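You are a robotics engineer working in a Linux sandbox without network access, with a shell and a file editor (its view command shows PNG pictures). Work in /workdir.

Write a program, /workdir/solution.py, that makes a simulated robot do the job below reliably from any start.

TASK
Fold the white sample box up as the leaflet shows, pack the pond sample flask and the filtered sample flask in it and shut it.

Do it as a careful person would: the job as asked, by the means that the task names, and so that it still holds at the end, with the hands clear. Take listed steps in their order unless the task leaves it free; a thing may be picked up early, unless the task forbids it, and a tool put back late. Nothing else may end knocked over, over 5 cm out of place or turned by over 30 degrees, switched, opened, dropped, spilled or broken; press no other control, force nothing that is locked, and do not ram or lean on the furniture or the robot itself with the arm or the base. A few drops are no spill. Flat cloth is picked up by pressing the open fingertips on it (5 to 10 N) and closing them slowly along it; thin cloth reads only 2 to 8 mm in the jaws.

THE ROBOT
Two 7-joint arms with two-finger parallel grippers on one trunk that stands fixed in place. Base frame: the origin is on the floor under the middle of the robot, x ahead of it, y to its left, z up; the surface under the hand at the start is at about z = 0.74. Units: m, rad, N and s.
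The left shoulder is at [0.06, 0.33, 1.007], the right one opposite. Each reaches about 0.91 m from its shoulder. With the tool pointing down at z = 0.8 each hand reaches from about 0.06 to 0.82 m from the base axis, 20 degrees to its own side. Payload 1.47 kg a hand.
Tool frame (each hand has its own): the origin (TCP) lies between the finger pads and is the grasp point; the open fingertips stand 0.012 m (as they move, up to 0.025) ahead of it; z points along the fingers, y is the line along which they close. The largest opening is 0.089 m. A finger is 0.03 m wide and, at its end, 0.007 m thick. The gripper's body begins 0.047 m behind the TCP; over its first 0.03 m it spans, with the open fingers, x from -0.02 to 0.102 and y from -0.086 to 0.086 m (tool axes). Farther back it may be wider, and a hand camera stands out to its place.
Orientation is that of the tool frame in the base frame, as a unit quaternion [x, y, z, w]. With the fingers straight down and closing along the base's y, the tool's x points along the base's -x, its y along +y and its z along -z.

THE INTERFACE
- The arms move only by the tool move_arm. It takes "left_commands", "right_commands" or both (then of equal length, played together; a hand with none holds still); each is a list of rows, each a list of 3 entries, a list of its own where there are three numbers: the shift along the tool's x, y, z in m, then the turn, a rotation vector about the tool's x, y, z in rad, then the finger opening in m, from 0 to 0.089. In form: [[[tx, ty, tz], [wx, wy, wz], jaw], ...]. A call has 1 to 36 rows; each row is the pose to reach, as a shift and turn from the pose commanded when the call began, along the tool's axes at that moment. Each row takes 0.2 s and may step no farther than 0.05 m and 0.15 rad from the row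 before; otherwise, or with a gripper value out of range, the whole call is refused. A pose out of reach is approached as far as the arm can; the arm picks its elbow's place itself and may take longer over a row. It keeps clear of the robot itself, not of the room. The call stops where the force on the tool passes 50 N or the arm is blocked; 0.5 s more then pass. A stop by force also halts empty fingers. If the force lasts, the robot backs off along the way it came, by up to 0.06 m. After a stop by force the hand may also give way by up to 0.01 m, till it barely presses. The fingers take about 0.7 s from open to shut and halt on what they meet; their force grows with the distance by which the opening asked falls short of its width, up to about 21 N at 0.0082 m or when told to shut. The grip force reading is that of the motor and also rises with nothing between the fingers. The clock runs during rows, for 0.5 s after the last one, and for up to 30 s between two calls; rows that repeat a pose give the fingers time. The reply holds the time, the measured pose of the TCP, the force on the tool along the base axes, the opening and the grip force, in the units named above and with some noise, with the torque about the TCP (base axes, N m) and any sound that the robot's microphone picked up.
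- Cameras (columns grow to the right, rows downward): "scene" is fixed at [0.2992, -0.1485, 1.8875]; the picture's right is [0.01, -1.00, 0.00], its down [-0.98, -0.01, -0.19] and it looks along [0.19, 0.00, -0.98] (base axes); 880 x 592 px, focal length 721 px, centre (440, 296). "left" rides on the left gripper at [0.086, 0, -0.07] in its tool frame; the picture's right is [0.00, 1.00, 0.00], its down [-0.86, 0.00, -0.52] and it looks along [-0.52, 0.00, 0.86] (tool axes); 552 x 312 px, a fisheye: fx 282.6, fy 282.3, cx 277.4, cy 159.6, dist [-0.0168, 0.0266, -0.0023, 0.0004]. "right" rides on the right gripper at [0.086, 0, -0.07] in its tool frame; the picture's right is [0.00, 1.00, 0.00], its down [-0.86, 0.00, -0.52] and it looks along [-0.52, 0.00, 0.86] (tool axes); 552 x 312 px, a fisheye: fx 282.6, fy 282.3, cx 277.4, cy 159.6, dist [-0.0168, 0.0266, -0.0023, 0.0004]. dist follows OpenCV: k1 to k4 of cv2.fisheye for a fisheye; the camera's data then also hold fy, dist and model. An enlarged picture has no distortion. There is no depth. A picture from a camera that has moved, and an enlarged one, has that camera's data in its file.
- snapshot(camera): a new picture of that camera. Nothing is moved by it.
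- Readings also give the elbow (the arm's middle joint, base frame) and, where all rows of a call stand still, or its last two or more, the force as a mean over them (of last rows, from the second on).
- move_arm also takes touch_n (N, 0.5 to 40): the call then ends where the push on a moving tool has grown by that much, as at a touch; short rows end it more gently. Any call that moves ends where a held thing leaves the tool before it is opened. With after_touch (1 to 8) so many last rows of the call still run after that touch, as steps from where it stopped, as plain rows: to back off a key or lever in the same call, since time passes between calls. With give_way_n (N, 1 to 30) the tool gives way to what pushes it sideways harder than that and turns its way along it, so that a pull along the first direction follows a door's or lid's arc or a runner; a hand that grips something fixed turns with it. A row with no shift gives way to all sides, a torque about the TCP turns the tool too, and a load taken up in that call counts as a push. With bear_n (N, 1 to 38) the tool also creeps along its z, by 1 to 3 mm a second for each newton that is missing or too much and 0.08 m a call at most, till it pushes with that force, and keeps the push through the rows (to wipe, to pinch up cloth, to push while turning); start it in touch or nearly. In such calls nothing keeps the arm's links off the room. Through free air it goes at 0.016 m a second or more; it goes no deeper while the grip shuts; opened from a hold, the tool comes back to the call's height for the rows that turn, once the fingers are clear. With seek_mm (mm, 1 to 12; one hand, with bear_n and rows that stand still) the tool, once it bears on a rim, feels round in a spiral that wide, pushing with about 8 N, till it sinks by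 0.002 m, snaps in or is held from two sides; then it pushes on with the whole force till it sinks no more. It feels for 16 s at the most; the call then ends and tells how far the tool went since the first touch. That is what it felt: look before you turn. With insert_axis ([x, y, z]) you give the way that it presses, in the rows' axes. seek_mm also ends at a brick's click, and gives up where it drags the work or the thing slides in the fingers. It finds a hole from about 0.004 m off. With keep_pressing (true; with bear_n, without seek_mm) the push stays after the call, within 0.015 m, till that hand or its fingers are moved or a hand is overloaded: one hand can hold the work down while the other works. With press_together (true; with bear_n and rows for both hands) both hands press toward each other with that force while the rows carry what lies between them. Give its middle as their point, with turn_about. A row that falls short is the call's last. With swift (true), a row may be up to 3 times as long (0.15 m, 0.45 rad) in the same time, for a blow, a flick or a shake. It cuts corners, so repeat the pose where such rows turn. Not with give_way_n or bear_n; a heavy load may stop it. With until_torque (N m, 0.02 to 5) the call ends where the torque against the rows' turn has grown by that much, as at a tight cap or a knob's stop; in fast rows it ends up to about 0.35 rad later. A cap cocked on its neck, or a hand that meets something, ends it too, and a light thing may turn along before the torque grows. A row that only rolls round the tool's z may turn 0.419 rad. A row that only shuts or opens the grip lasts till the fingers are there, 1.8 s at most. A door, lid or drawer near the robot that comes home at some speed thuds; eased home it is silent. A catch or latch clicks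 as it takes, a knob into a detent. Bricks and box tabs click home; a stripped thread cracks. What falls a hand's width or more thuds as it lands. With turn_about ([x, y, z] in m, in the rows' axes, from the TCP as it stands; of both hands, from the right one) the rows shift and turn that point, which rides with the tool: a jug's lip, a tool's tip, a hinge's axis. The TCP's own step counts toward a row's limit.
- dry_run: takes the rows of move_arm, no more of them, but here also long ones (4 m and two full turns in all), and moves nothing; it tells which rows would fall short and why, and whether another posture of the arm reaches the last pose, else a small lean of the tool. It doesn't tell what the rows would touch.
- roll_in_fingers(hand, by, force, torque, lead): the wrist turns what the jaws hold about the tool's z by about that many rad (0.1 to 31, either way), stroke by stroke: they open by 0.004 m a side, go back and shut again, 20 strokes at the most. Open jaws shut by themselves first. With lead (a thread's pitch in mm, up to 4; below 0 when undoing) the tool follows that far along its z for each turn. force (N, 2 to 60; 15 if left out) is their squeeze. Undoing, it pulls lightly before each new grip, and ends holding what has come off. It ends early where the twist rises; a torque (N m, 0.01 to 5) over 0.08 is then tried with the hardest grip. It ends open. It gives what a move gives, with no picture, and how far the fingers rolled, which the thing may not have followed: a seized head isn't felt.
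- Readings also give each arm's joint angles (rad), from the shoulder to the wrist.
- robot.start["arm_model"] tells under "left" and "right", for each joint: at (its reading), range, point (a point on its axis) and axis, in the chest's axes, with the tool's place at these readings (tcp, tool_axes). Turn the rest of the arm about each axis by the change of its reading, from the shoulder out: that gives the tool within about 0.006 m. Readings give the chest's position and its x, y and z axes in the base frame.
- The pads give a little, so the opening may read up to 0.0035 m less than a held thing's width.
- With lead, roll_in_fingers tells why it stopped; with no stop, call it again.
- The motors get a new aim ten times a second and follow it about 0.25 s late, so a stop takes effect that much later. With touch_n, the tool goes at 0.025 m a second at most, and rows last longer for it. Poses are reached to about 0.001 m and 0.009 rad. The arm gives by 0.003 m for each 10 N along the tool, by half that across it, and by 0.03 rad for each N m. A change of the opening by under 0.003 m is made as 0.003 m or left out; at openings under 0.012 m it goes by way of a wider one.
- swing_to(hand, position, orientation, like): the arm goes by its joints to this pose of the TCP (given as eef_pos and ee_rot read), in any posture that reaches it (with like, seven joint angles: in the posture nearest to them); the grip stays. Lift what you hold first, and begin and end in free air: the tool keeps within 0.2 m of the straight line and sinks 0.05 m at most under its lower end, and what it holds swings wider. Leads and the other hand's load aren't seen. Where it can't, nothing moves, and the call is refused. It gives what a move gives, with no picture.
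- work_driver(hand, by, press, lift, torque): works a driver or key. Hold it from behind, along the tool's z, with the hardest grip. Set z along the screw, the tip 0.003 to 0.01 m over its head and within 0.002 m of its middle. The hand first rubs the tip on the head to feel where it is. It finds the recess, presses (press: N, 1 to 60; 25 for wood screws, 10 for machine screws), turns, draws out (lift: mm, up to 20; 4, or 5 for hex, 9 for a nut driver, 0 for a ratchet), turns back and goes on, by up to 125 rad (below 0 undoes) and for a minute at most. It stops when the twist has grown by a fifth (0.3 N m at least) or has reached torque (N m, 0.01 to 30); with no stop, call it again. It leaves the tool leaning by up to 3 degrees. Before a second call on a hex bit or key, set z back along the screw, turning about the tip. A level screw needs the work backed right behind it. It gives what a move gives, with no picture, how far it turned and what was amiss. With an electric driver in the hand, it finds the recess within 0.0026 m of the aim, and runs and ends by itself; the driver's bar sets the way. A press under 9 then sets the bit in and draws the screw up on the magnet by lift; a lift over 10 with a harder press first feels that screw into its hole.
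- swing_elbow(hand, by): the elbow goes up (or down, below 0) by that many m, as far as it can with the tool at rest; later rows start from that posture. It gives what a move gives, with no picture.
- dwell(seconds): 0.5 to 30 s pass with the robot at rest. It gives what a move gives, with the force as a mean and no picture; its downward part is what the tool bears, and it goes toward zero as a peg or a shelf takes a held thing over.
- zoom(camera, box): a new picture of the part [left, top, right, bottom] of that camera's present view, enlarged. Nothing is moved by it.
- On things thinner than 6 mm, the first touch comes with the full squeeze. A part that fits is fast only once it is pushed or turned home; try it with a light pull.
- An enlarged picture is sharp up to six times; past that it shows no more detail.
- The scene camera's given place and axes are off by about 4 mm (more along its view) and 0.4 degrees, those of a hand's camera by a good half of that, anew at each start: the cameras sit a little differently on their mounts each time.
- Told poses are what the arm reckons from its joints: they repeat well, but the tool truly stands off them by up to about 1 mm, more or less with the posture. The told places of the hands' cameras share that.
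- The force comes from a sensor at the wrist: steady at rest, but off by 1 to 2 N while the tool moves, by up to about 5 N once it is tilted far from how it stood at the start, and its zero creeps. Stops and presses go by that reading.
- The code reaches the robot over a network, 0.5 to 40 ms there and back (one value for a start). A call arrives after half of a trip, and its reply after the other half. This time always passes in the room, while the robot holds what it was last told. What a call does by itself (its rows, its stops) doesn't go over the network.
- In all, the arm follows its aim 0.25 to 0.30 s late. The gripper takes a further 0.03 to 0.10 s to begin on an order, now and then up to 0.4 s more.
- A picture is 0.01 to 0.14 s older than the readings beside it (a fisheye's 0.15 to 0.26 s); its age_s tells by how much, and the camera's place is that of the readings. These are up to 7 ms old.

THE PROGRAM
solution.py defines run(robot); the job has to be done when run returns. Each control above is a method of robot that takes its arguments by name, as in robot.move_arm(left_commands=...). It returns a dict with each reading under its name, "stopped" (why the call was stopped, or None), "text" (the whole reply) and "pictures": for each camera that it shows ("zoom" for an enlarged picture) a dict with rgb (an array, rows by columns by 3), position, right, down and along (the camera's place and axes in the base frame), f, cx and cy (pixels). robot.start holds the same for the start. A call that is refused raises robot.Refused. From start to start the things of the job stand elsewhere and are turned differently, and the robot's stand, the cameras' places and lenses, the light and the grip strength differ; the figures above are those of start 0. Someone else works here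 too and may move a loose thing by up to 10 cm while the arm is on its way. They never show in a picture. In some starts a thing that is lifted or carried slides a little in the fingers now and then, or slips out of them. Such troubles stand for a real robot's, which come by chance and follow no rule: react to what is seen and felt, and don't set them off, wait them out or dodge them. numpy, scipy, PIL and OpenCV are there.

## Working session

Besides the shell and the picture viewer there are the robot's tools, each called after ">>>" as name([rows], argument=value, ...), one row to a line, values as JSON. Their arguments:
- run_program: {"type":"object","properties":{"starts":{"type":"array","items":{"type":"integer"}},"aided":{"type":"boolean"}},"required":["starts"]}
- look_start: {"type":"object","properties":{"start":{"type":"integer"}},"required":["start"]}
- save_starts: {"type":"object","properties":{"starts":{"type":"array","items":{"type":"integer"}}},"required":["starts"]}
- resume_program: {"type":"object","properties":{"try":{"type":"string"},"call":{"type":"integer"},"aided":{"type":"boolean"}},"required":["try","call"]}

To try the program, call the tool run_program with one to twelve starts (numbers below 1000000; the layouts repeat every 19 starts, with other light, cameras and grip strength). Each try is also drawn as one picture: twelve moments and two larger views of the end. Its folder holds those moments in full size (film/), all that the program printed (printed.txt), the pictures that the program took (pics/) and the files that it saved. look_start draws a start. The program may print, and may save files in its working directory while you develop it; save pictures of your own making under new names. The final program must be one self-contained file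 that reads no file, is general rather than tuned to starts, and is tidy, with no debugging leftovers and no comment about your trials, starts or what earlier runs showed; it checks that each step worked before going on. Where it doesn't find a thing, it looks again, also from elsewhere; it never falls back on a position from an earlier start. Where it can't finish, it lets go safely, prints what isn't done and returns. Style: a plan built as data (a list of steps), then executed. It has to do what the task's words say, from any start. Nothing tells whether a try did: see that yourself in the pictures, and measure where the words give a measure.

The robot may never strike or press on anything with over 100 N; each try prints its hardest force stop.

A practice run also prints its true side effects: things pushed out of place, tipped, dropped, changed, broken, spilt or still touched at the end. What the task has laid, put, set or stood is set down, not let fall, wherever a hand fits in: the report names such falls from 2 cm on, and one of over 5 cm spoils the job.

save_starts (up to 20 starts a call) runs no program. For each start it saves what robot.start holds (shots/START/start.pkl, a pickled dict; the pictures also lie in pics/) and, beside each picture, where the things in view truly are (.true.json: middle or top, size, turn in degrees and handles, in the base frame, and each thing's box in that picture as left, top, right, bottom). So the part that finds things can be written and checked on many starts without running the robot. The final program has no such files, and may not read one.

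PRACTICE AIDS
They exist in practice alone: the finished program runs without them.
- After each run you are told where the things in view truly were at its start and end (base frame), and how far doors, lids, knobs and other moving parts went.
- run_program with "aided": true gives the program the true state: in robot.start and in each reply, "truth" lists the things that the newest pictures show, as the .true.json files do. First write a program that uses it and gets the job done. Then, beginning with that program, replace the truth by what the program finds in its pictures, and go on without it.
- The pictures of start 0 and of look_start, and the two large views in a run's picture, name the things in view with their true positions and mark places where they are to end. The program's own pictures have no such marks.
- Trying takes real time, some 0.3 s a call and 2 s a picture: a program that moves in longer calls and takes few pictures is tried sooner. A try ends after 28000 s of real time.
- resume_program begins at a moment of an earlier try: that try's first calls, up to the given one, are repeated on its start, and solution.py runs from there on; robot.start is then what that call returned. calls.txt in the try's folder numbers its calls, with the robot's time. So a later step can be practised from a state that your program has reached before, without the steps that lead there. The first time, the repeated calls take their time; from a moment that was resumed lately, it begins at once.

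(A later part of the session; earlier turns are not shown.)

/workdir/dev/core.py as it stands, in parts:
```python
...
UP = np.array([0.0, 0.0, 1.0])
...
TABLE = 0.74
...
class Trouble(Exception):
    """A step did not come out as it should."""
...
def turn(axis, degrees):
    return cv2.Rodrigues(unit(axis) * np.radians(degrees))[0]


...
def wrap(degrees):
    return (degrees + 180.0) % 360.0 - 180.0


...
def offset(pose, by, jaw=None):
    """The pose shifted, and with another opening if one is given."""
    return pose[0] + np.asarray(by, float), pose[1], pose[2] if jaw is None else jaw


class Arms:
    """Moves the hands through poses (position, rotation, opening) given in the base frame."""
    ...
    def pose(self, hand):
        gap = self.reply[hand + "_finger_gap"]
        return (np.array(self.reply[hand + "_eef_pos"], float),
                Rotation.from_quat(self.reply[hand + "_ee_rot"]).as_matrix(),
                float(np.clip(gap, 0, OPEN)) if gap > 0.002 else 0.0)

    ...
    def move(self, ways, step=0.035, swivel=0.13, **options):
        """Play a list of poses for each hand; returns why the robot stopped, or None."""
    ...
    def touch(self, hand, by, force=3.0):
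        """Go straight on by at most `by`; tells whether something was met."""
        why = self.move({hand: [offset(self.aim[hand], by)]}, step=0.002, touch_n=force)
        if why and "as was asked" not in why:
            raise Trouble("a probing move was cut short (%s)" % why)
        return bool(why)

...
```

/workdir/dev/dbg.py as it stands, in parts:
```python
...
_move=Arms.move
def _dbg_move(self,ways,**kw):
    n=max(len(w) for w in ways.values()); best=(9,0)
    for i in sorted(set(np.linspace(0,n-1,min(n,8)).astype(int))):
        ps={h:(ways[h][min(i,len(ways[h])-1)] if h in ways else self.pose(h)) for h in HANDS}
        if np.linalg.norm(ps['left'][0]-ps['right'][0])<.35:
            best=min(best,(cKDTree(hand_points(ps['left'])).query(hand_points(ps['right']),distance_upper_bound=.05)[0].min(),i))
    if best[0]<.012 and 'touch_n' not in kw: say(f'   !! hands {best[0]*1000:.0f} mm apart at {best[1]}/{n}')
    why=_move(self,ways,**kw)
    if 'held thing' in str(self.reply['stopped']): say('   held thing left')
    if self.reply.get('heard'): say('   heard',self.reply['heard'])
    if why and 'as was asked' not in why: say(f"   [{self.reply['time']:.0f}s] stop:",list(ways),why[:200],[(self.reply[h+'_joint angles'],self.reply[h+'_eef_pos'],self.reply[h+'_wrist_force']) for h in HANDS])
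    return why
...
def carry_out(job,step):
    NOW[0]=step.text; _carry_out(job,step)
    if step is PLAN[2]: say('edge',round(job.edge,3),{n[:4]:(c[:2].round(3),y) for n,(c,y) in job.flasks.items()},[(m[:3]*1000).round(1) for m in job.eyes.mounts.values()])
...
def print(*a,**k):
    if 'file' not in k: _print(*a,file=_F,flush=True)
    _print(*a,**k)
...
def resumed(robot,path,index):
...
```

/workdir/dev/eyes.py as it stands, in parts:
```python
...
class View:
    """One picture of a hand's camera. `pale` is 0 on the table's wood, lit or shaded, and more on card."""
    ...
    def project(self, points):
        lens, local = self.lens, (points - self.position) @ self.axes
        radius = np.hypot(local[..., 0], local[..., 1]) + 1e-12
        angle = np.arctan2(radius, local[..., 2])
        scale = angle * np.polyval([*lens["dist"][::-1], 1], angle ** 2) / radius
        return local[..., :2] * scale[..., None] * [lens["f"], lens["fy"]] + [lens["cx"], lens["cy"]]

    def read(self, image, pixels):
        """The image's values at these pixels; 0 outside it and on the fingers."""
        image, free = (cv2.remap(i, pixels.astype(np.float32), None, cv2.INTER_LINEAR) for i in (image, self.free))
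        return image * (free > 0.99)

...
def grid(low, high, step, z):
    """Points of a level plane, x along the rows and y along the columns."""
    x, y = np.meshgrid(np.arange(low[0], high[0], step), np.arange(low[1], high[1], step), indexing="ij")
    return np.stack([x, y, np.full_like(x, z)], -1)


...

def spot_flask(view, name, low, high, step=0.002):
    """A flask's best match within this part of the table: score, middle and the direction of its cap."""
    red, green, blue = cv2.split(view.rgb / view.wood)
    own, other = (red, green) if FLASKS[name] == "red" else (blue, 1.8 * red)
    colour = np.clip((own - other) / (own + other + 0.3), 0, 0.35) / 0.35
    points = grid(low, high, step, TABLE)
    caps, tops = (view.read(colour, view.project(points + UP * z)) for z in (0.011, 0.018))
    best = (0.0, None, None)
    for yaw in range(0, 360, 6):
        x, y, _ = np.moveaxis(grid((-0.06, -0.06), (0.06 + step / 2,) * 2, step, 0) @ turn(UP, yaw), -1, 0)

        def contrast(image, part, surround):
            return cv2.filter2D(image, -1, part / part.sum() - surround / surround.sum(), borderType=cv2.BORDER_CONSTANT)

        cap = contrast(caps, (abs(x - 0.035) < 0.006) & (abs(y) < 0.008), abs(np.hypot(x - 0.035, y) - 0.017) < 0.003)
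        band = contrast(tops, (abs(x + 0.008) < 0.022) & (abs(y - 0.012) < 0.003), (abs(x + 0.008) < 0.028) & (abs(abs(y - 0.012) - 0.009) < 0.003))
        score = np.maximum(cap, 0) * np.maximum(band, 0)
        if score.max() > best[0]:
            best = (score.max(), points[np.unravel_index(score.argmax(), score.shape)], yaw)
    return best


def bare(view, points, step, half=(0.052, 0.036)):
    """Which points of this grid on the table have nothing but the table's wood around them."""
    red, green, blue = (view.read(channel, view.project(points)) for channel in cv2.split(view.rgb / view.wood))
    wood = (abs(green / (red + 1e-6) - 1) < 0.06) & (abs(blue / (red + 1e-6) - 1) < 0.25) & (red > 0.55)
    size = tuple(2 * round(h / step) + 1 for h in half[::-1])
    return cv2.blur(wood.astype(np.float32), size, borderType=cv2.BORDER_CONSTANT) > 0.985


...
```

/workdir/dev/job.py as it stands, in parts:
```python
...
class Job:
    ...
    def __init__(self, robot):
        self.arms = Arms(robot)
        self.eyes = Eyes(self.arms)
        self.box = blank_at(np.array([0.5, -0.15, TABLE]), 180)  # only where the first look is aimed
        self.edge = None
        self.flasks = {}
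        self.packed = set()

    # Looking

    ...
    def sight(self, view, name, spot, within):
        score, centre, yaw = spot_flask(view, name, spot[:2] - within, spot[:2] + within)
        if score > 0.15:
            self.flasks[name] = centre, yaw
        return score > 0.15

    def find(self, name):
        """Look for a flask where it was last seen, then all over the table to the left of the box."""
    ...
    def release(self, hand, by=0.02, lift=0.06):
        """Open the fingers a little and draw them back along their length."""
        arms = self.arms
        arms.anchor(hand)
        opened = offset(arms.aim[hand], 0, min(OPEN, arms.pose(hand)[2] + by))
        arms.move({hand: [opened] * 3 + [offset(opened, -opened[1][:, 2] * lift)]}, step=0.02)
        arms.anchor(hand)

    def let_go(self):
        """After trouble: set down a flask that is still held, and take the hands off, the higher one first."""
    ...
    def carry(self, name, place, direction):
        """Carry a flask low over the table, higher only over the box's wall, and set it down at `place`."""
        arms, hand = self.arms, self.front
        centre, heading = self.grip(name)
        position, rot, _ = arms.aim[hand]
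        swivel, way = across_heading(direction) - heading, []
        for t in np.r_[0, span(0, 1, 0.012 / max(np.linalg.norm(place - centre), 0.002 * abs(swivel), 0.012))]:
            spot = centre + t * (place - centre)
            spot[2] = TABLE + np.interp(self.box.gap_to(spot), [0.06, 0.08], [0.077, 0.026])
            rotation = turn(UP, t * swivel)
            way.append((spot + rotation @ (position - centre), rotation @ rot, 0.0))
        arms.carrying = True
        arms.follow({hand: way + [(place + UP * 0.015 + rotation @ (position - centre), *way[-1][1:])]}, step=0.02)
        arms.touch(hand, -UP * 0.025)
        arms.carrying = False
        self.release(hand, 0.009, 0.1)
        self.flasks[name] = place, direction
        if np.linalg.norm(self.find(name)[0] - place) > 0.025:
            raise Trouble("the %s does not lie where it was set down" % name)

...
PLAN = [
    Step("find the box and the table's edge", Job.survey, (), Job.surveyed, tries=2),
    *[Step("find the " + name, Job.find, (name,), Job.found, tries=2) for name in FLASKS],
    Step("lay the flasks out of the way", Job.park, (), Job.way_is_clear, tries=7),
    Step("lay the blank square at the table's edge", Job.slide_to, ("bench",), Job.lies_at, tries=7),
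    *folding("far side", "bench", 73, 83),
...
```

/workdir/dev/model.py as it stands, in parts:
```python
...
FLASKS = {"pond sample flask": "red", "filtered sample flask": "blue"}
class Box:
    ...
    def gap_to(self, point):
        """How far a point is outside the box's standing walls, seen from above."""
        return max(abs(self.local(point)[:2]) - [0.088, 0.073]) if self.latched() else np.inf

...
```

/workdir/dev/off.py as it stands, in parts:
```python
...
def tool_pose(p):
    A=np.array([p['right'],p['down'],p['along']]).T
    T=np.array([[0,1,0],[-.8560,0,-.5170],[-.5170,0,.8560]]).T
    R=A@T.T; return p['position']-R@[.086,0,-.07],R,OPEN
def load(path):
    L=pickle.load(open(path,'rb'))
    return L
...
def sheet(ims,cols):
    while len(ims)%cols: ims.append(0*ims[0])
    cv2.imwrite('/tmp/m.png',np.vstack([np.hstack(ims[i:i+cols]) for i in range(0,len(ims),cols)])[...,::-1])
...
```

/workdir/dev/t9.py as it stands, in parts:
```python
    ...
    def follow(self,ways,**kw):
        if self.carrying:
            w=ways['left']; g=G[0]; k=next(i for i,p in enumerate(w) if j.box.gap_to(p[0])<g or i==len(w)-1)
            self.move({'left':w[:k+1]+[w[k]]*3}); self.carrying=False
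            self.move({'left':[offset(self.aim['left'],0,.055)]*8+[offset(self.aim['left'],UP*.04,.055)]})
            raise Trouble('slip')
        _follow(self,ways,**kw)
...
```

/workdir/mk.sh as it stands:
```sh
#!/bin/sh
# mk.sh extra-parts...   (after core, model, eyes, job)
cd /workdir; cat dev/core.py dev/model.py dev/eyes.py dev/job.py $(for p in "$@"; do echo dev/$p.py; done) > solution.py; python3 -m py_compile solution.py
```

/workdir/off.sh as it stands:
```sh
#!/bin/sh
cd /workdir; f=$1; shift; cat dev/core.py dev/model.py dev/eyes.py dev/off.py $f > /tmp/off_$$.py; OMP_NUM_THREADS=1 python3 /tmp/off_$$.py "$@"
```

```bash
cd /workdir && python3 - <<'E'
import re
p='dev/eyes.py'; s=open(p).read()
a=s.index('def spot_flask'); b=s.index('def bare(')
s=s[:a]+'''def spot_flask(view, name, low, high, label_up, step=0.002):
    """A flask's best match within this part of the table: score, middle and the direction of its cap. It is known
    by its cap and the band of that colour on its label or, with its label down, by its cap and its two long sides."""
    red, green, blue = cv2.split(view.rgb / view.wood)
    own, other = (red, green) if FLASKS[name] == "red" else (blue, 1.8 * red)
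    colour = np.clip((own - other) / (own + other + 0.3), 0, 0.35) / 0.35
    points = grid(low, high, step, TABLE)
    caps, tops = (view.read(colour, view.project(points + UP * z)) for z in (0.011, 0.018))
    shades = np.dstack([view.read(weight * np.log((a + 0.05) / (b + 0.05)), view.project(points + UP * 0.018))
                        for weight, a, b in ((4, green, red), (2, blue, green), (1, green, 1))])
    best = (0.0, None, None)
    for yaw in range(0, 360, 6):
        x, y, _ = np.moveaxis(grid((-0.06, -0.06), (0.06 + step / 2,) * 2, step, 0) @ turn(UP, yaw), -1, 0)

        def contrast(image, part, surround):
            return cv2.filter2D(image, -1, part / part.sum() - surround / surround.sum(), borderType=cv2.BORDER_CONSTANT)

        def strip(aside, half=0.028):
            return (abs(x + 0.008) < half) & (abs(y - aside) < 0.003)

        cap = contrast(caps, (abs(x - 0.035) < 0.006) & (abs(y) < 0.008), abs(np.hypot(x - 0.035, y) - 0.017) < 0.003)
        if label_up:
            body = contrast(tops, strip(0.012, 0.022), strip(0.003) | strip(0.021))
        else:
            sides = [np.linalg.norm(contrast(shades, strip(0.015 * s), strip(0.021 * s)), axis=-1) for s in (1, -1)]
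            body = np.minimum(np.minimum(*sides), 0.5)
        score = np.maximum(cap, 0) * np.maximum(body, 0)
        if score.max() > best[0]:
            best = (score.max(), points[np.unravel_index(score.argmax(), score.shape)], yaw)
    return best


'''+s[b:]
open(p,'w').write(s)
p='dev/job.py'; s=open(p).read()
s=s.replace('''        score, centre, yaw = spot_flask(view, name, spot[:2] - within, spot[:2] + within)
        if score > 0.15:
            self.flasks[name] = centre, yaw
        return score > 0.15
''','''        """Note where this picture shows a flask, if it does. One that has fallen may lie on its label."""
        for label_up in (True, False) if name in self.fallen else (True,):
            score, centre, yaw = spot_flask(view, name, spot[:2] - within, spot[:2] + within, label_up)
            if score > 0.15:
                self.flasks[name] = centre, yaw
                return True
        return False
''')
s=s.replace('''        self.packed = set()

''','''        self.fallen = set()
        self.packed = set()

''',1)
s=s.replace('''        arms.follow({hand: way + [(place + UP * 0.015 + rotation @ (position - centre), *way[-1][1:])]}, step=0.02)
        arms.touch(hand, -UP * 0.025)
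        arms.carrying = False
        self.release(hand, 0.009, 0.1)
        self.flasks[name] = place, direction
''','''        stopped = arms.move({hand: way + [(place + UP * 0.015 + rotation @ (position - centre), *way[-1][1:])]}, step=0.02)
        self.flasks[name] = np.r_[arms.pose(hand)[0][:2], TABLE], direction
        if stopped:
            self.fallen.add(name)
            self.let_go()
            self.find(name)
            raise Trouble("carrying the %s was cut short (%s)" % (name, stopped))
        arms.touch(hand, -UP * 0.025)
        arms.carrying = False
        self.release(hand, 0.009, 0.1)
''')
open(p,'w').write(s)
E
cat > /tmp/u3.py <<'E'
import glob
def views(path,idx=None):
    L=load(path); out=[]
    for i in idx or range(len(L)):
        p=dict(L[i])
        if idx is None and not re.match('find|lay the fl|pack',p['tag']) : continue
        if idx is None and ('seen' in p or 'box and' in p['tag']): continue
        p['rgb']=cv2.imdecode(p['rgb'],-1)
        out.append((View(p,p['hand'],p['pose'],p['mount']),{t['name']:t for t in p['truth'] or [] if t['name'] in FLASKS},f'{path[5:16]}#{i}'))
    return out
V=views('runs/062_start13/log.pkl',range(-6,0))+views('runs/061_start13/log.pkl',range(2,9))
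for v,T,tag in V:
    for n,t in T.items():
        if not t['tilt']: continue
        c=np.array(t['centre'])
        R=[spot_flask(v,n,c[:2]-.3,c[:2]+.3,False)]
        print(tag,n[:4],int(t['tilt']),' | '.join(f"{s:.3f} {np.linalg.norm((p-c)[:2])*1000:3.0f} {wrap(y-t['yaw']):4.0f}" if s else '-' for s,p,y in R))
bad=0;tot=0
for path in sorted(glob.glob('runs/058_*/log.pkl')):
  for v,T,tag in views(path)[-6:]:
    for n in FLASKS:
        c=v.position; t=T.get(n)
        s,p,y=spot_flask(v,n,c[:2]-.3,c[:2]+.3,True)
        if s>.15:
            if not t or np.linalg.norm((p-t['centre'])[:2])>.02: print('LABEL WRONG',tag,n,s,p,t and t['centre'])
            continue
        tot+=1
        s,p,y=spot_flask(v,n,c[:2]-.3,c[:2]+.3,False)
        if s>.12: print(tag,n[:4],f'{s:.3f}',p,y,t and (t['centre'],t['yaw']))
print(tot)
E
time ./off.sh /tmp/u3.py
```

```text
062_start13#-6 pond 180 0.195   2    0
062_start13#-6 filt 180 0.422   6   -6
062_start13#-5 pond 180 0.195   4    0
062_start13#-5 filt 180 0.415   6   -6
062_start13#-4 pond 180 0.258   3    0
062_start13#-4 filt 180 0.437   6   -6
062_start13#-3 pond 180 0.258   0    0
062_start13#-3 filt 180 0.399   6   -6
062_start13#-2 pond 180 0.178  64 -180
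062_start13#-2 filt 180 0.043  52  -96
062_start13#-1 pond 180 0.288   2    0
062_start13#-1 filt 180 0.024  32    0
061_start13#2 pond 180 0.299   4    1
061_start13#3 pond 180 0.259   6    1
061_start13#4 pond 180 0.149  14   -5
061_start13#5 pond 180 0.270   8   -5
061_start13#6 pond 180 0.121  14   -5
061_start13#7 pond 180 0.292   4    1
061_start13#8 pond 180 0.329   4   -5
058_start19#14 filt 0.277 [ 0.6651 -0.0163  0.74  ] 114 ([0.662, -0.021, 0.749], 106.0)
058_start19#17 filt 0.274 [ 0.6615 -0.0161  0.74  ] 108 ([0.662, -0.021, 0.749], 106.0)
058_start21#65 filt 0.293 [0.5142 0.1239 0.74  ] 24 ([0.574, 0.115, 0.749], 139.0)
058_start28#68 filt 0.137 [0.4232 0.1466 0.74  ] 18 ([0.452, 0.148, 0.749], 0.0)
43
real	1m59.001s
user	1m58.639s
sys	0m0.292s
```

```bash
cd /workdir && cat > dev/t10.py <<'E'
def run(robot):
    j=resumed(robot,'056_start13',56); G=[.012,.012]; mv=Arms.move
    def move(self,ways,**kw):
        if self.carrying and G and NOW[0] not in seen and len(ways.get('left',[]))>5:
            seen.add(NOW[0]); g=G.pop(0)
            w=ways['left']; k=next(i for i,p in enumerate(w) if j.box.gap_to(p[0])<g or i==len(w)-1); self.carrying=False
            mv(self,{'left':w[:k+1]+[w[k]]*3})
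            mv(self,{'left':[offset(self.aim['left'],0,.055)]*8+[offset(self.aim['left'],UP*.02,.055)]+[offset(self.aim['left'],UP*.02,0.)]*5}); self.carrying=True
            return 'staged slip'
        return mv(self,ways,**kw)
    seen=set(); Arms.move=move
    try:
        for step in PLAN[-3:]:
            carry_out(j,step); say(step.text,'done',[(n,t['centre'],t['yaw'],t['tilt']) for n,t in TRUTH.items() if 'flask' in n])
    except Trouble as e: say('FAILED',e)
    pickle.dump(LOG,open('log.pkl','wb'))
E
./mk.sh dbg t10; ls runs | tail -8; sed -n 428,431p runs/056_start13/calls.txt | cut -c1-200
```

```text
061_start13
062_start13
063_start1007
063_start1008
063_start1014
063_start1023
063_start1024
063_start1025
428 883.7 s snapshot
429 883.7 s snapshot
430 889.1 s move_arm
431 889.9 s move_arm
```

>>> resume_program(try="056_start13", call=429, aided=true)

```text
start 13: the program crashed; ended at 1065 s after 109 calls; force stops 0; side effects: sample box front is still touched; sample box lid is still touched; picture: runs/064_start13/film.png
truly, at the start (base frame, m): white sample box middle [0.59, -0.145, 0.741], turned -167.0 degrees; pond sample flask middle [0.466, 0.214, 0.749], turned 58.0 degrees; white sample box inside top [0.591, -0.147, 0.743], turned -167.0 degrees; filtered sample flask middle [0.707, 0.106, 0.749], turned -17.0 degrees; white sample box right side middle [0.477, -0.171, 0.741], turned to -0.0 degrees (shut 90.0, open 0.0); white sample box right back ear middle [0.498, -0.266, 0.741], turned to 0.0 degrees (shut 90.0, open 0.0); white sample box right front ear middle [0.456, -0.075, 0.741], turned to -0.0 degrees (shut 90.0, open 0.0); white sample box back wall middle [0.612, -0.244, 0.741], turned to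 -0.0 degrees (shut 90.0, open 0.0); white sample box right lid wing middle [0.533, -0.364, 0.741], turned to 0.0 degrees (shut 90.0, open 0.0); white sample box front wall middle [0.568, -0.046, 0.741], turned to -0.0 degrees (shut 90.0, open 0.0); white sample box inner wall middle [0.554, 0.017, 0.741], turned to -0.0 degrees (shut 90.0, open 0.0); white sample box wall top middle [0.561, -0.014, 0.741], turned to -0.0 degrees (shut 90.0, open 0.0); white sample box lid middle [0.633, -0.338, 0.741], turned to -0.0 degrees (shut 90.0, open 0.0); white sample box left side middle [0.704, -0.12, 0.741], turned to -0.0 degrees (shut 90.0, open 0.0); white sample box left back ear middle [0.725, -0.215, 0.741], turned to 0.0 degrees (shut 90.0, open 0.0); white sample box left front ear middle [0.682, -0.025, 0.741], turned to -0.0 degrees (shut 90.0, open 0.0)
truly, at the end (base frame, m): white sample box middle [0.501, -0.049, 0.741], turned 179.0 degrees; pond sample flask middle [0.471, -0.053, 0.752], turned -91.0 degrees; white sample box inside top [0.501, -0.051, 0.743], turned 179.0 degrees; filtered sample flask middle [0.529, -0.053, 0.752], turned 89.0 degrees; white sample box wall top middle [0.501, 0.019, 0.801], turned to 84.3 degrees (shut 90.0, open 0.0); white sample box lid middle [0.5, -0.073, 0.847], turned to 45.4 degrees (shut 90.0, open 0.0); white sample box front wall middle [0.501, 0.022, 0.771], turned to 89.6 degrees (shut 90.0, open 0.0); white sample box inner wall middle [0.501, 0.015, 0.772], turned to 95.0 degrees (shut 90.0, open 0.0); white sample box back wall middle [0.5, -0.121, 0.771], turned to 90.4 degrees (shut 90.0, open 0.0); white sample box lid flap middle [0.501, -0.002, 0.885], turned to 64.4 degrees (shut 90.0, open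 0.0); white sample box left lid wing middle [0.583, -0.056, 0.833], turned to 87.4 degrees (shut 90.0, open 0.0); white sample box right lid wing middle [0.417, -0.054, 0.834], turned to 85.9 degrees (shut 90.0, open 0.0); white sample box left back ear middle [0.557, -0.118, 0.771], turned to 90.1 degrees (shut 90.0, open 0.0); white sample box right back ear middle [0.442, -0.117, 0.772], turned to 90.1 degrees (shut 90.0, open 0.0); white sample box left side middle [0.587, -0.05, 0.771], turned to 89.3 degrees (shut 90.0, open 0.0); white sample box right side middle [0.413, -0.048, 0.771], turned to 88.9 degrees (shut 90.0, open 0.0)
truly, parts that move: white sample box right side turns from 90 (shut) to 0 (open) degrees: -0 at the start, -0 to 88.9 on the way, 88.9 at the end; white sample box right back ear turns from 90 (shut) to 0 (open) degrees: 0 at the start, 0 to 90.1 on the way, 90.1 at the end; white sample box right front ear turns from 90 (shut) to 0 (open) degrees: -0 at the start, -0 to -0 on the way, -0 at the end; white sample box back wall turns from 90 (shut) to 0 (open) degrees: -0 at the start, -0 to 90.4 on the way, 90.4 at the end; white sample box right lid wing turns from 90 (shut) to 0 (open) degrees: 0 at the start, 0 to 85.9 on the way, 85.9 at the end; white sample box front wall turns from 90 (shut) to 0 (open) degrees: -0 at the start, -0 to 89.6 on the way, 89.6 at the end; white sample box inner wall turns from 90 (shut) to 0 (open) degrees: -0 at the start, -0 to 95 on the way, 95 at the end; white sample box wall top turns from 90 (shut) to 0 (open) degrees: -0 at the start, -0 to 84.9 on the way, 84.3 at the end
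Trying to pack the pond sample flask: carrying the pond sample flask was cut short (staged slip).
Trying to pack the filtered sample flask: carrying the filtered sample flask was cut short (staged slip).
Traceback (most recent call last):
  File "solution.py", line 1305, in run
    carry_out(j,step); say(step.text,'done',[(n,t['centre'],t['yaw'],t['tilt']) for n,t in TRUTH.items() if 'flask' in n])
    ~~~~~~~~~^^^^^^^^
  File "solution.py", line 1266, in carry_out
    NOW[0]=step.text; _carry_out(job,step)
                      ~~~~~~~~~~^^^^^^^^^^
  File "solution.py", line 1172, in carry_out
    step.action(job, *step.arguments)
    ~~~~~~~~~~~^^^^^^^^^^^^^^^^^^^^^^
  File "solution.py", line 1004, in shut
    arms.follow({hand: [self.behind_lid(a) for a in span(30, 148, 3)]}, step=0.015)
    ~~~~~~~~~~~^^^^^^^^^^^^^^^^^^^^^^^^^^^^^^^^^^^^^^^^^^^^^^^^^^^^^^^^^^^^^^^^^^^^
  File "solution.py", line 148, in follow
    why = self.move(ways, **options)
  File "solution.py", line 1301, in move
    return mv(self,ways,**kw)
  File "solution.py", line 1224, in _dbg_move
    why=_move(self,ways,**kw)
  File "solution.py", line 145, in move
    return self.move(rest, step, swivel, **options) if any(rest.values()) else None
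           ~~~~~~~~~^^^^^^^^^^^^^^^^^^^^^^^^^^^^^^^
TypeError: run.<locals>.move() takes 2 positional arguments but 4 were given
```

```bash
cd /workdir && cat runs/064_start13/trace.txt | cut -c1-260; sed -i 's/def _dbg_move(self,ways,\*\*kw):/def _dbg_move(self,ways,*a,**kw):/; s/why=_move(self,ways,\*\*kw)/why=_move(self,ways,*a,**kw)/' dev/dbg.py; sed -i 's/def move(self,ways,\*\*kw):/def move(self,ways,*a,**kw):/; s/return mv(self,ways,\*\*kw)/return mv(self,ways,*a,**kw)/' dev/t10.py
```

```text
   #2 no pond sample flask [0.481, 0.111, 0.749]
   #3 no pond sample flask [0.481, 0.111, 0.749]
   #4 no pond sample flask [0.481, 0.111, 0.749]
   #5 FLASK ERR pond sample flask [0.482 0.11  0.74 ] 228 [0.481, 0.111, 0.749] -129.0 180
Trying to pack the pond sample flask: carrying the pond sample flask was cut short (staged slip).
[935s] #6 pack the pond sample flask @0.501,-0.049,179 
   #8 FLASK ERR pond sample flask [0.482 0.11  0.74 ] 234 [0.481, 0.111, 0.749] -129.0 180
   #9 FLASK ERR pond sample flask [0.48  0.108 0.74 ] 228 [0.481, 0.111, 0.749] -129.0 180
   #10 FLASK ERR pond sample flask [ 0.4729 -0.0542  0.74  ] 270 [0.471, -0.052, 0.752] -92.0 180
[974s] #11 pack the pond sample flask @0.501,-0.049,179 
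pack the pond sample flask done [('pond sample flask', [0.471, -0.052, 0.752], -92.0, 180), ('filtered sample flask', [0.707, 0.106, 0.749], -17.0, 0)]
Trying to pack the filtered sample flask: carrying the filtered sample flask was cut short (staged slip).
[1013s] #16 pack the filtered sample f @0.501,-0.049,179 
[1049s] #21 pack the filtered sample f @0.501,-0.049,179 
pack the filtered sample flask done [('pond sample flask', [0.471, -0.052, 0.752], -92.0, 180), ('filtered sample flask', [0.529, -0.053, 0.752], 89.0, 0)]
```

```bash
cd /workdir && ls runs/064_start13/pics | head -30 | tr '\n' ' '; python3 - <<'E'
import cv2,glob,numpy as np
f=sorted(glob.glob('/workdir/runs/064_start13/pics/*_left.png'))
print(f[:9])
ims=[cv2.imread(x) for x in f[3:7]]
cv2.imwrite('/tmp/m.png',np.vstack([np.hstack(ims[:2]),np.hstack(ims[2:])]))
E
```

```text
485_right.json 485_right.png 489_left.json 489_left.png 493_left.json 493_left.png 502_left.json 502_left.png 506_left.json 506_left.png 510_left.json 510_left.png 514_left.json 514_left.png 520_left.json 520_left.png 521_right.json 521_right.png 525_left.json 525_left.png 529_left.json 529_left.png 538_left.json 538_left.png 543_left.json 543_left.png 544_right.json 544_right.png 548_left.json 548_left.png ['/workdir/runs/064_start13/pics/489_left.png', '/workdir/runs/064_start13/pics/493_left.png', '/workdir/runs/064_start13/pics/502_left.png', '/workdir/runs/064_start13/pics/506_left.png', '/workdir/runs/064_start13/pics/510_left.png', '/workdir/runs/064_start13/pics/514_left.png', '/workdir/runs/064_start13/pics/520_left.png', '/workdir/runs/064_start13/pics/525_left.png', '/workdir/runs/064_start13/pics/529_left.png']
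```

View /tmp/m.png

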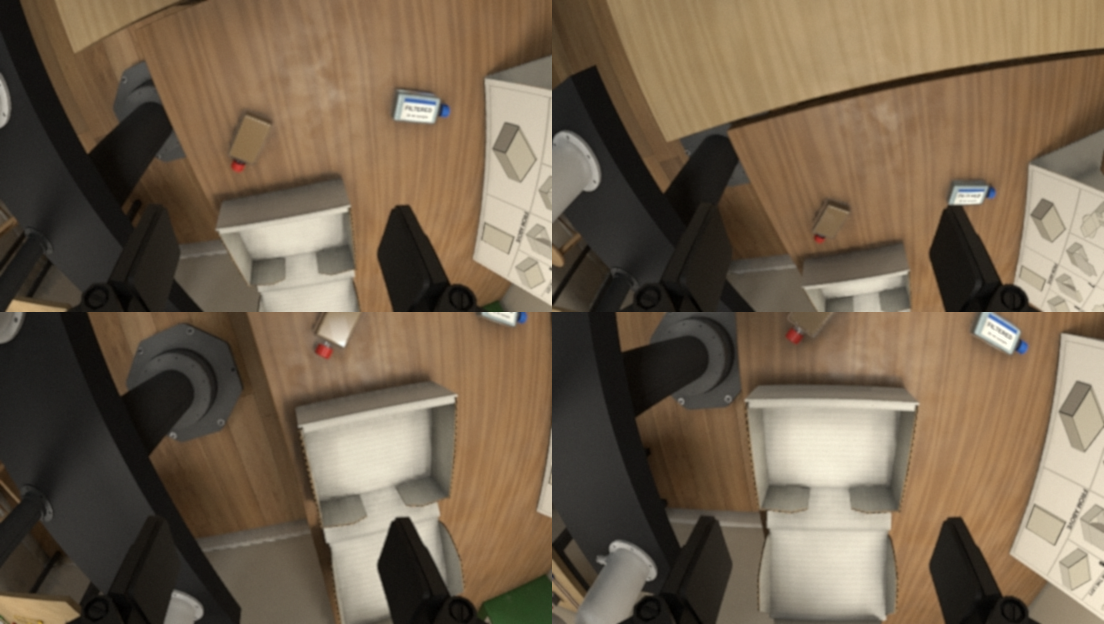

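```bash
cd /workdir && cat > /tmp/u4.py <<'E'
import json
def views(path,idx):
    L=load(path); out=[]
    for i in idx:
        p=dict(L[i]); p['rgb']=cv2.imdecode(p['rgb'],-1)
        out.append((View(p,p['hand'],p['pose'],p['mount']),{t['name']:t for t in p['truth'] or [] if t['name'] in FLASKS},f'{path[5:16]}#{i}'))
    return out
def fromfile(f,T):
    p=json.load(open(f+'.json')); p={k:(np.array(v) if isinstance(v,list) else v) for k,v in p.items()}; p['rgb']=cv2.imread(f+'.png')[...,::-1].copy()
    return View(p,'left',tool_pose(p),np.zeros(6)),T,f[-8:]
T={'pond sample flask':dict(centre=[.481,.111,.749],yaw=-129,tilt=180)}
V=[fromfile(f'runs/064_start13/pics/{k}_left',T) for k in (502,506,510,514,525,529)]
V+=views('runs/062_start13/log.pkl',range(-6,0))+views('runs/061_start13/log.pkl',(2,3,5))
if __name__=='__main__':
  ims=[]
  for v,T,tag in V:
    t=T['pond sample flask']; c=np.array(t['centre'])
    s,p,y=spot_flask(v,'pond sample flask',c[:2]-.3,c[:2]+.3,False)
    pts=grid((-.06,-.06),(.06,.06),.001,0)[:120,:120]@turn(UP,t['yaw']).T+[c[0],c[1],TABLE+.018]
    r,g,b=cv2.split(v.rgb/v.wood); px=v.project(pts)
    F=[v.read(x,px) for x in (4*np.log((g+.05)/(r+.05)),2*np.log((b+.05)/(g+.05)),np.log(g+.05))]
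    print(tag,f"{s:.3f} {np.linalg.norm((p-c)[:2])*1000:3.0f} {wrap(y-t['yaw']):4.0f}", [ (round(float(f[30:75,48:72].mean()-f[30:75,25:36].mean()),2),round(float(f[30:75,48:72].mean()-f[30:75,84:95].mean()),2)) for f in F])
    ims.append(np.vstack([np.stack([v.read(ch,px) for ch in cv2.split(v.rgb)],-1).astype(np.uint8)]+[np.repeat(np.clip(f*250+128,0,255).astype(np.uint8)[...,None],3,2) for f in F]))
  sheet(ims[:12],12)
E
./off.sh /tmp/u4.py
```

```text
502_left 0.086  66  171 [(0.18, 0.01), (0.05, -0.12), (0.07, -0.01)]
506_left 0.103   2    3 [(0.14, 0.14), (-0.1, -0.12), (0.1, 0.02)]
510_left 0.103   0   -3 [(0.21, 0.27), (-0.0, 0.04), (0.22, 0.04)]
514_left 0.168   4   -3 [(0.45, 0.28), (0.25, 0.1), (0.36, 0.21)]
525_left 0.183   3    3 [(0.29, 0.27), (0.05, 0.04), (0.27, 0.08)]
529_left 0.252   2   -3 [(0.35, 0.34), (0.15, 0.1), (0.15, -0.22)]
062_start13#-6 0.195   2    0 [(0.17, 0.14), (-0.08, -0.09), (0.46, 0.27)]
062_start13#-5 0.195   4    0 [(0.13, 0.12), (-0.13, -0.13), (0.5, 0.23)]
062_start13#-4 0.258   3    0 [(0.18, 0.22), (-0.05, 0.0), (0.29, 0.23)]
062_start13#-3 0.258   0    0 [(0.18, 0.08), (-0.05, -0.15), (0.74, 0.37)]
062_start13#-2 0.178  64 -180 [(0.14, 0.03), (0.03, -0.06), (0.06, 0.35)]
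062_start13#-1 0.288   2    0 [(0.18, 0.11), (-0.01, -0.08), (0.59, 0.38)]
061_start13#2 0.299   4    1 [(-0.65, -0.66), (-0.52, -0.53), (-0.37, -0.52)]
061_start13#3 0.259   6    1 [(-0.59, -0.62), (-0.5, -0.51), (-0.34, -0.5)]
061_start13#5 0.270   8   -5 [(-0.66, -0.67), (-0.5, -0.5), (-0.42, -0.55)]
```

View /tmp/m.png

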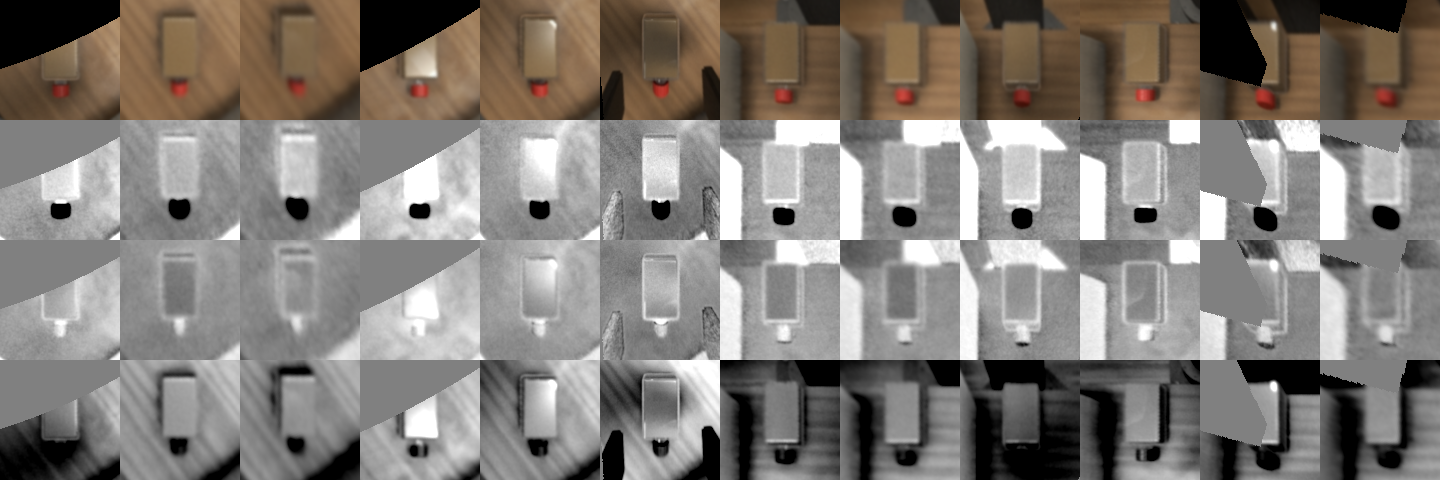

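```bash
cd /workdir && sed -i 's/((4, green, red), (2, blue, green), (1, green, 1))/((8, green, red), (2, blue, green), (1, green, 1))/' dev/eyes.py && (./off.sh /tmp/u4.py | cut -c1-40 > /tmp/a.txt & ./off.sh /tmp/u3.py > /tmp/b.txt; wait; cat /tmp/a.txt /tmp/b.txt)
```

```text
502_left 0.140  68  171 [(0.18, 0.01), (
506_left 0.192   3   -3 [(0.14, 0.14), (
510_left 0.191   2   -3 [(0.21, 0.27), (
514_left 0.278   4   -3 [(0.45, 0.28), (
525_left 0.276   3   -3 [(0.29, 0.27), (
529_left 0.443   0    3 [(0.35, 0.34), (
062_start13#-6 0.279   2    0 [(0.17, 0.
062_start13#-5 0.257   2    0 [(0.13, 0.
062_start13#-4 0.334   2    0 [(0.18, 0.
062_start13#-3 0.326   2    0 [(0.18, 0.
062_start13#-2 0.222  64  174 [(0.14, 0.
062_start13#-1 0.396   2    0 [(0.18, 0.
061_start13#2 0.308   4    1 [(-0.65, -0
061_start13#3 0.259   6    1 [(-0.59, -0
061_start13#5 0.270   8   -5 [(-0.66, -0
062_start13#-6 pond 180 0.279   2    0
062_start13#-6 filt 180 0.422   6   -6
062_start13#-5 pond 180 0.257   2    0
062_start13#-5 filt 180 0.418   8  -12
062_start13#-4 pond 180 0.334   2    0
062_start13#-4 filt 180 0.437   6   -6
062_start13#-3 pond 180 0.326   2    0
062_start13#-3 filt 180 0.403   7  -12
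062_start13#-2 pond 180 0.222  64  174
062_start13#-2 filt 180 0.060  55 -102
062_start13#-1 pond 180 0.396   2    0
062_start13#-1 filt 180 0.031  10 -150
061_start13#2 pond 180 0.308   4    1
061_start13#3 pond 180 0.259   6    1
061_start13#4 pond 180 0.220  14   -5
061_start13#5 pond 180 0.270   8   -5
061_start13#6 pond 180 0.187  14   -5
061_start13#7 pond 180 0.292   4    1
061_start13#8 pond 180 0.329   4   -5
058_start19#14 filt 0.450 [ 0.6651 -0.0183  0.74  ] 114 ([0.662, -0.021, 0.749], 106.0)
058_start19#17 filt 0.448 [ 0.6655 -0.0181  0.74  ] 114 ([0.662, -0.021, 0.749], 106.0)
058_start21#65 filt 0.406 [0.5142 0.1239 0.74  ] 24 ([0.574, 0.115, 0.749], 139.0)
058_start28#68 filt 0.192 [0.4172 0.1446 0.74  ] 24 ([0.452, 0.148, 0.749], 0.0)
058_start29#58 filt 0.155 [0.724  0.2046 0.74  ] 300 ([0.714, 0.202, 0.749], 174.0)
43
```

```bash
cd /workdir && python3 - <<'E'
p='dev/eyes.py'; s=open(p).read()
s=s.replace('''            sides = [np.linalg.norm(contrast(shades, strip(0.015 * s), strip(0.021 * s)), axis=-1) for s in (1, -1)]
            body = np.minimum(np.minimum(*sides), 0.5)
''','''            fainter = np.minimum(*[np.linalg.norm(contrast(shades, strip(0.015 * s), strip(0.021 * s)), axis=-1) for s in (1, -1)])
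            body = fainter / (0.6 + 2 * fainter)
''')
open(p,'w').write(s)
E
(./off.sh /tmp/u4.py | cut -c1-32 > /tmp/a.txt & ./off.sh /tmp/u3.py > /tmp/b.txt; wait; head -6 /tmp/a.txt; cat /tmp/b.txt)
sed -i 's/G=\[.012,.012\]/G=[.0,.022]/' dev/t10.py; ./mk.sh dbg t10
```

```text
502_left 0.146  66  171 [(0.18, 
506_left 0.176   3   -3 [(0.14, 
510_left 0.162   2    3 [(0.21, 
514_left 0.203   4   -3 [(0.45, 
525_left 0.217   3   -3 [(0.29, 
529_left 0.278   0    3 [(0.35, 
062_start13#-6 pond 180 0.226   2    0
062_start13#-6 filt 180 0.320   6   -6
062_start13#-5 pond 180 0.215   2    0
062_start13#-5 filt 180 0.317   6   -6
062_start13#-4 pond 180 0.245   2    0
062_start13#-4 filt 180 0.345   6   -6
062_start13#-3 pond 180 0.232   2    0
062_start13#-3 filt 180 0.284   7  -12
062_start13#-2 pond 180 0.187  66 -180
062_start13#-2 filt 180 0.078  55 -102
062_start13#-1 pond 180 0.267   2    0
062_start13#-1 filt 180 0.021  14 -150
061_start13#2 pond 180 0.227   4    1
061_start13#3 pond 180 0.191   6    1
061_start13#4 pond 180 0.150  14   -5
061_start13#5 pond 180 0.196   8   -5
061_start13#6 pond 180 0.128  14   -5
061_start13#7 pond 180 0.218   4    1
061_start13#8 pond 180 0.245   4   -5
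058_start19#14 filt 0.288 [ 0.6651 -0.0183  0.74  ] 114 ([0.662, -0.021, 0.749], 106.0)
058_start19#17 filt 0.287 [ 0.6655 -0.0181  0.74  ] 114 ([0.662, -0.021, 0.749], 106.0)
058_start21#65 filt 0.286 [0.5142 0.1239 0.74  ] 24 ([0.574, 0.115, 0.749], 139.0)
058_start28#68 filt 0.124 [0.4172 0.1446 0.74  ] 24 ([0.452, 0.148, 0.749], 0.0)
43
```

>>> resume_program(try="056_start13", call=429, aided=true)

```text
start 13: the program ran to its end; ended at 1166 s after 164 calls; force stops 0; side effects: pond flask was dropped, not set down; pond sample flask was let fall 7 cm into its place; picture: runs/065_start13/film.png
truly, at the start (base frame, m): white sample box middle [0.59, -0.145, 0.741], turned -167.0 degrees; pond sample flask middle [0.466, 0.214, 0.749], turned 58.0 degrees; white sample box inside top [0.591, -0.147, 0.743], turned -167.0 degrees; filtered sample flask middle [0.707, 0.106, 0.749], turned -17.0 degrees; white sample box right side middle [0.477, -0.171, 0.741], turned to -0.0 degrees (shut 90.0, open 0.0); white sample box right back ear middle [0.498, -0.266, 0.741], turned to 0.0 degrees (shut 90.0, open 0.0); white sample box right front ear middle [0.456, -0.075, 0.741], turned to -0.0 degrees (shut 90.0, open 0.0); white sample box back wall middle [0.612, -0.244, 0.741], turned to -0.0 degrees (shut 90.0, open 0.0); white sample box right lid wing middle [0.533, -0.364, 0.741], turned to 0.0 degrees (shut 90.0, open 0.0); white sample box front wall middle [0.568, -0.046, 0.741], turned to -0.0 degrees (shut 90.0, open 0.0); white sample box inner wall middle [0.554, 0.017, 0.741], turned to -0.0 degrees (shut 90.0, open 0.0); white sample box wall top middle [0.561, -0.014, 0.741], turned to -0.0 degrees (shut 90.0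, open 0.0); white sample box lid middle [0.633, -0.338, 0.741], turned to -0.0 degrees (shut 90.0, open 0.0); white sample box left side middle [0.704, -0.12, 0.741], turned to -0.0 degrees (shut 90.0, open 0.0); white sample box left back ear middle [0.725, -0.215, 0.741], turned to 0.0 degrees (shut 90.0, open 0.0); white sample box left front ear middle [0.682, -0.025, 0.741], turned to -0.0 degrees (shut 90.0, open 0.0)
truly, at the end (base frame, m): white sample box middle [0.489, 0.122, 0.741], turned 180.0 degrees; pond sample flask middle [0.443, 0.118, 0.752], turned -101.0 degrees; white sample box inside top [0.489, 0.12, 0.743], turned 180.0 degrees; filtered sample flask middle [0.519, 0.118, 0.752], turned -90.0 degrees; white sample box lid flap middle [0.489, 0.035, 0.929], turned to 67.5 degrees (shut 90.0, open 0.0); white sample box lid middle [0.489, 0.012, 0.853], turned to 40.6 degrees (shut 90.0, open 0.0); white sample box right lid wing middle [0.404, 0.034, 0.856], turned to 83.3 degrees (shut 90.0, open 0.0); white sample box left lid wing middle [0.572, 0.034, 0.856], turned to 87.3 degrees (shut 90.0, open 0.0); white sample box right back ear middle [0.432, 0.052, 0.771], turned to 87.3 degrees (shut 90.0, open 0.0); white sample box back wall middle [0.489, 0.031, 0.764], turned to 49.3 degrees (shut 90.0, open 0.0); white sample box left back ear middle [0.546, 0.052, 0.771], turned to 86.7 degrees (shut 90.0, open 0.0); white sample box wall top middle [0.489, 0.19, 0.801], turned to 82.8 degrees (shut 90.0, open 0.0); white sample box right side middle [0.402, 0.122, 0.771], turned to 90.2 degrees (shut 90.0, open 0.0); white sample box left side middle [0.576, 0.122, 0.771], turned to 89.5 degrees (shut 90.0, open 0.0); white sample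 box inner wall middle [0.489, 0.186, 0.772], turned to 96.5 degrees (shut 90.0, open 0.0); white sample box front wall middle [0.489, 0.194, 0.771], turned to 89.6 degrees (shut 90.0, open 0.0)
truly, parts that move: white sample box right side turns from 90 (shut) to 0 (open) degrees: -0 at the start, -0 to 91.3 on the way, 90.2 at the end; white sample box right back ear turns from 90 (shut) to 0 (open) degrees: 0 at the start, 0 to 96.5 on the way, 87.3 at the end; white sample box right front ear turns from 90 (shut) to 0 (open) degrees: -0 at the start, -0 to -0 on the way, -0 at the end; white sample box back wall turns from 90 (shut) to 0 (open) degrees: -0 at the start, -0 to 90.7 on the way, 49.3 at the end; white sample box right lid wing turns from 90 (shut) to 0 (open) degrees: 0 at the start, 0 to 85.2 on the way, 83.3 at the end; white sample box front wall turns from 90 (shut) to 0 (open) degrees: -0 at the start, -0 to 90.4 on the way, 89.6 at the end; white sample box inner wall turns from 90 (shut) to 0 (open) degrees: -0 at the start, -0 to 96.5 on the way, 96.5 at the end; white sample box wall top turns from 90 (shut) to 0 (open) degrees: -0 at the start, -0 to 84.9 on the way, 82.8 at the end
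Trying to pack the pond sample flask: carrying the pond sample flask was cut short (staged slip).
Trying to pack the pond sample flask: the pond sample flask does not lie where it was set down.
Trying to pack the filtered sample flask: carrying the filtered sample flask was cut short (staged slip).
```

```bash
cd /workdir && cat runs/065_start13/trace.txt | cut -c1-260
```

```text
   #2 FLASK ERR pond sample flask [ 0.4498 -0.0557  0.74  ] 252 [0.45, -0.051, 0.752] -105.0 180
Trying to pack the pond sample flask: carrying the pond sample flask was cut short (staged slip).
[920s] #3 pack the pond sample flask @0.501,-0.049,179 
   #5 FLASK ERR pond sample flask [ 0.4498 -0.0537  0.74  ] 252 [0.45, -0.051, 0.752] -105.0 180
   #6 FLASK ERR pond sample flask [ 0.4578 -0.0617  0.74  ] 258 [0.461, -0.057, 0.752] -105.0 180
   #7 FLASK ERR pond sample flask [ 0.4598 -0.0617  0.74  ] 258 [0.461, -0.057, 0.752] -105.0 180
   #8 FLASK ERR pond sample flask [ 0.4956 -0.0691  0.74  ] 258 [0.496, -0.066, 0.752] -105.0 180
Trying to pack the pond sample flask: the pond sample flask does not lie where it was set down.
[970s] #11 pack the pond sample flask @0.542,-0.067,177 
pack the pond sample flask done [('pond sample flask', [0.496, -0.066, 0.752], -105.0, 180), ('filtered sample flask', [0.707, 0.106, 0.749], -17.0, 0)]
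   #15 FLASK ERR filtered sample flask [0.6248 0.0381 0.74  ] 300 [0.623, 0.038, 0.749] -58.0 180
Trying to pack the filtered sample flask: carrying the filtered sample flask was cut short (staged slip).
[1012s] #16 pack the filtered sample f @0.542,-0.067,177 
   #18 FLASK ERR filtered sample flask [0.6248 0.0381 0.74  ] 300 [0.623, 0.038, 0.749] -58.0 180
[1040s] #19 pack the filtered sample f @0.501,-0.162,180 
   #21 FLASK ERR filtered sample flask [0.6248 0.0381 0.74  ] 300 [0.623, 0.038, 0.749] -58.0 180
   #22 FLASK ERR filtered sample flask [0.6268 0.0381 0.74  ] 300 [0.623, 0.038, 0.749] -58.0 180
   #23 FLASK ERR filtered sample flask [ 0.5311 -0.1686  0.74  ] 270 [0.53, -0.164, 0.752] -90.0 180
[1081s] #24 pack the filtered sample f @0.501,-0.162,180 
pack the filtered sample flask done [('pond sample flask', [0.455, -0.163, 0.752], -101.0, 180), ('filtered sample flask', [0.53, -0.164, 0.752], -90.0, 180)]
[1102s] #26 tuck in the wings and the  @0.487,-0.030,180 
FAILED the box is not to be seen
```

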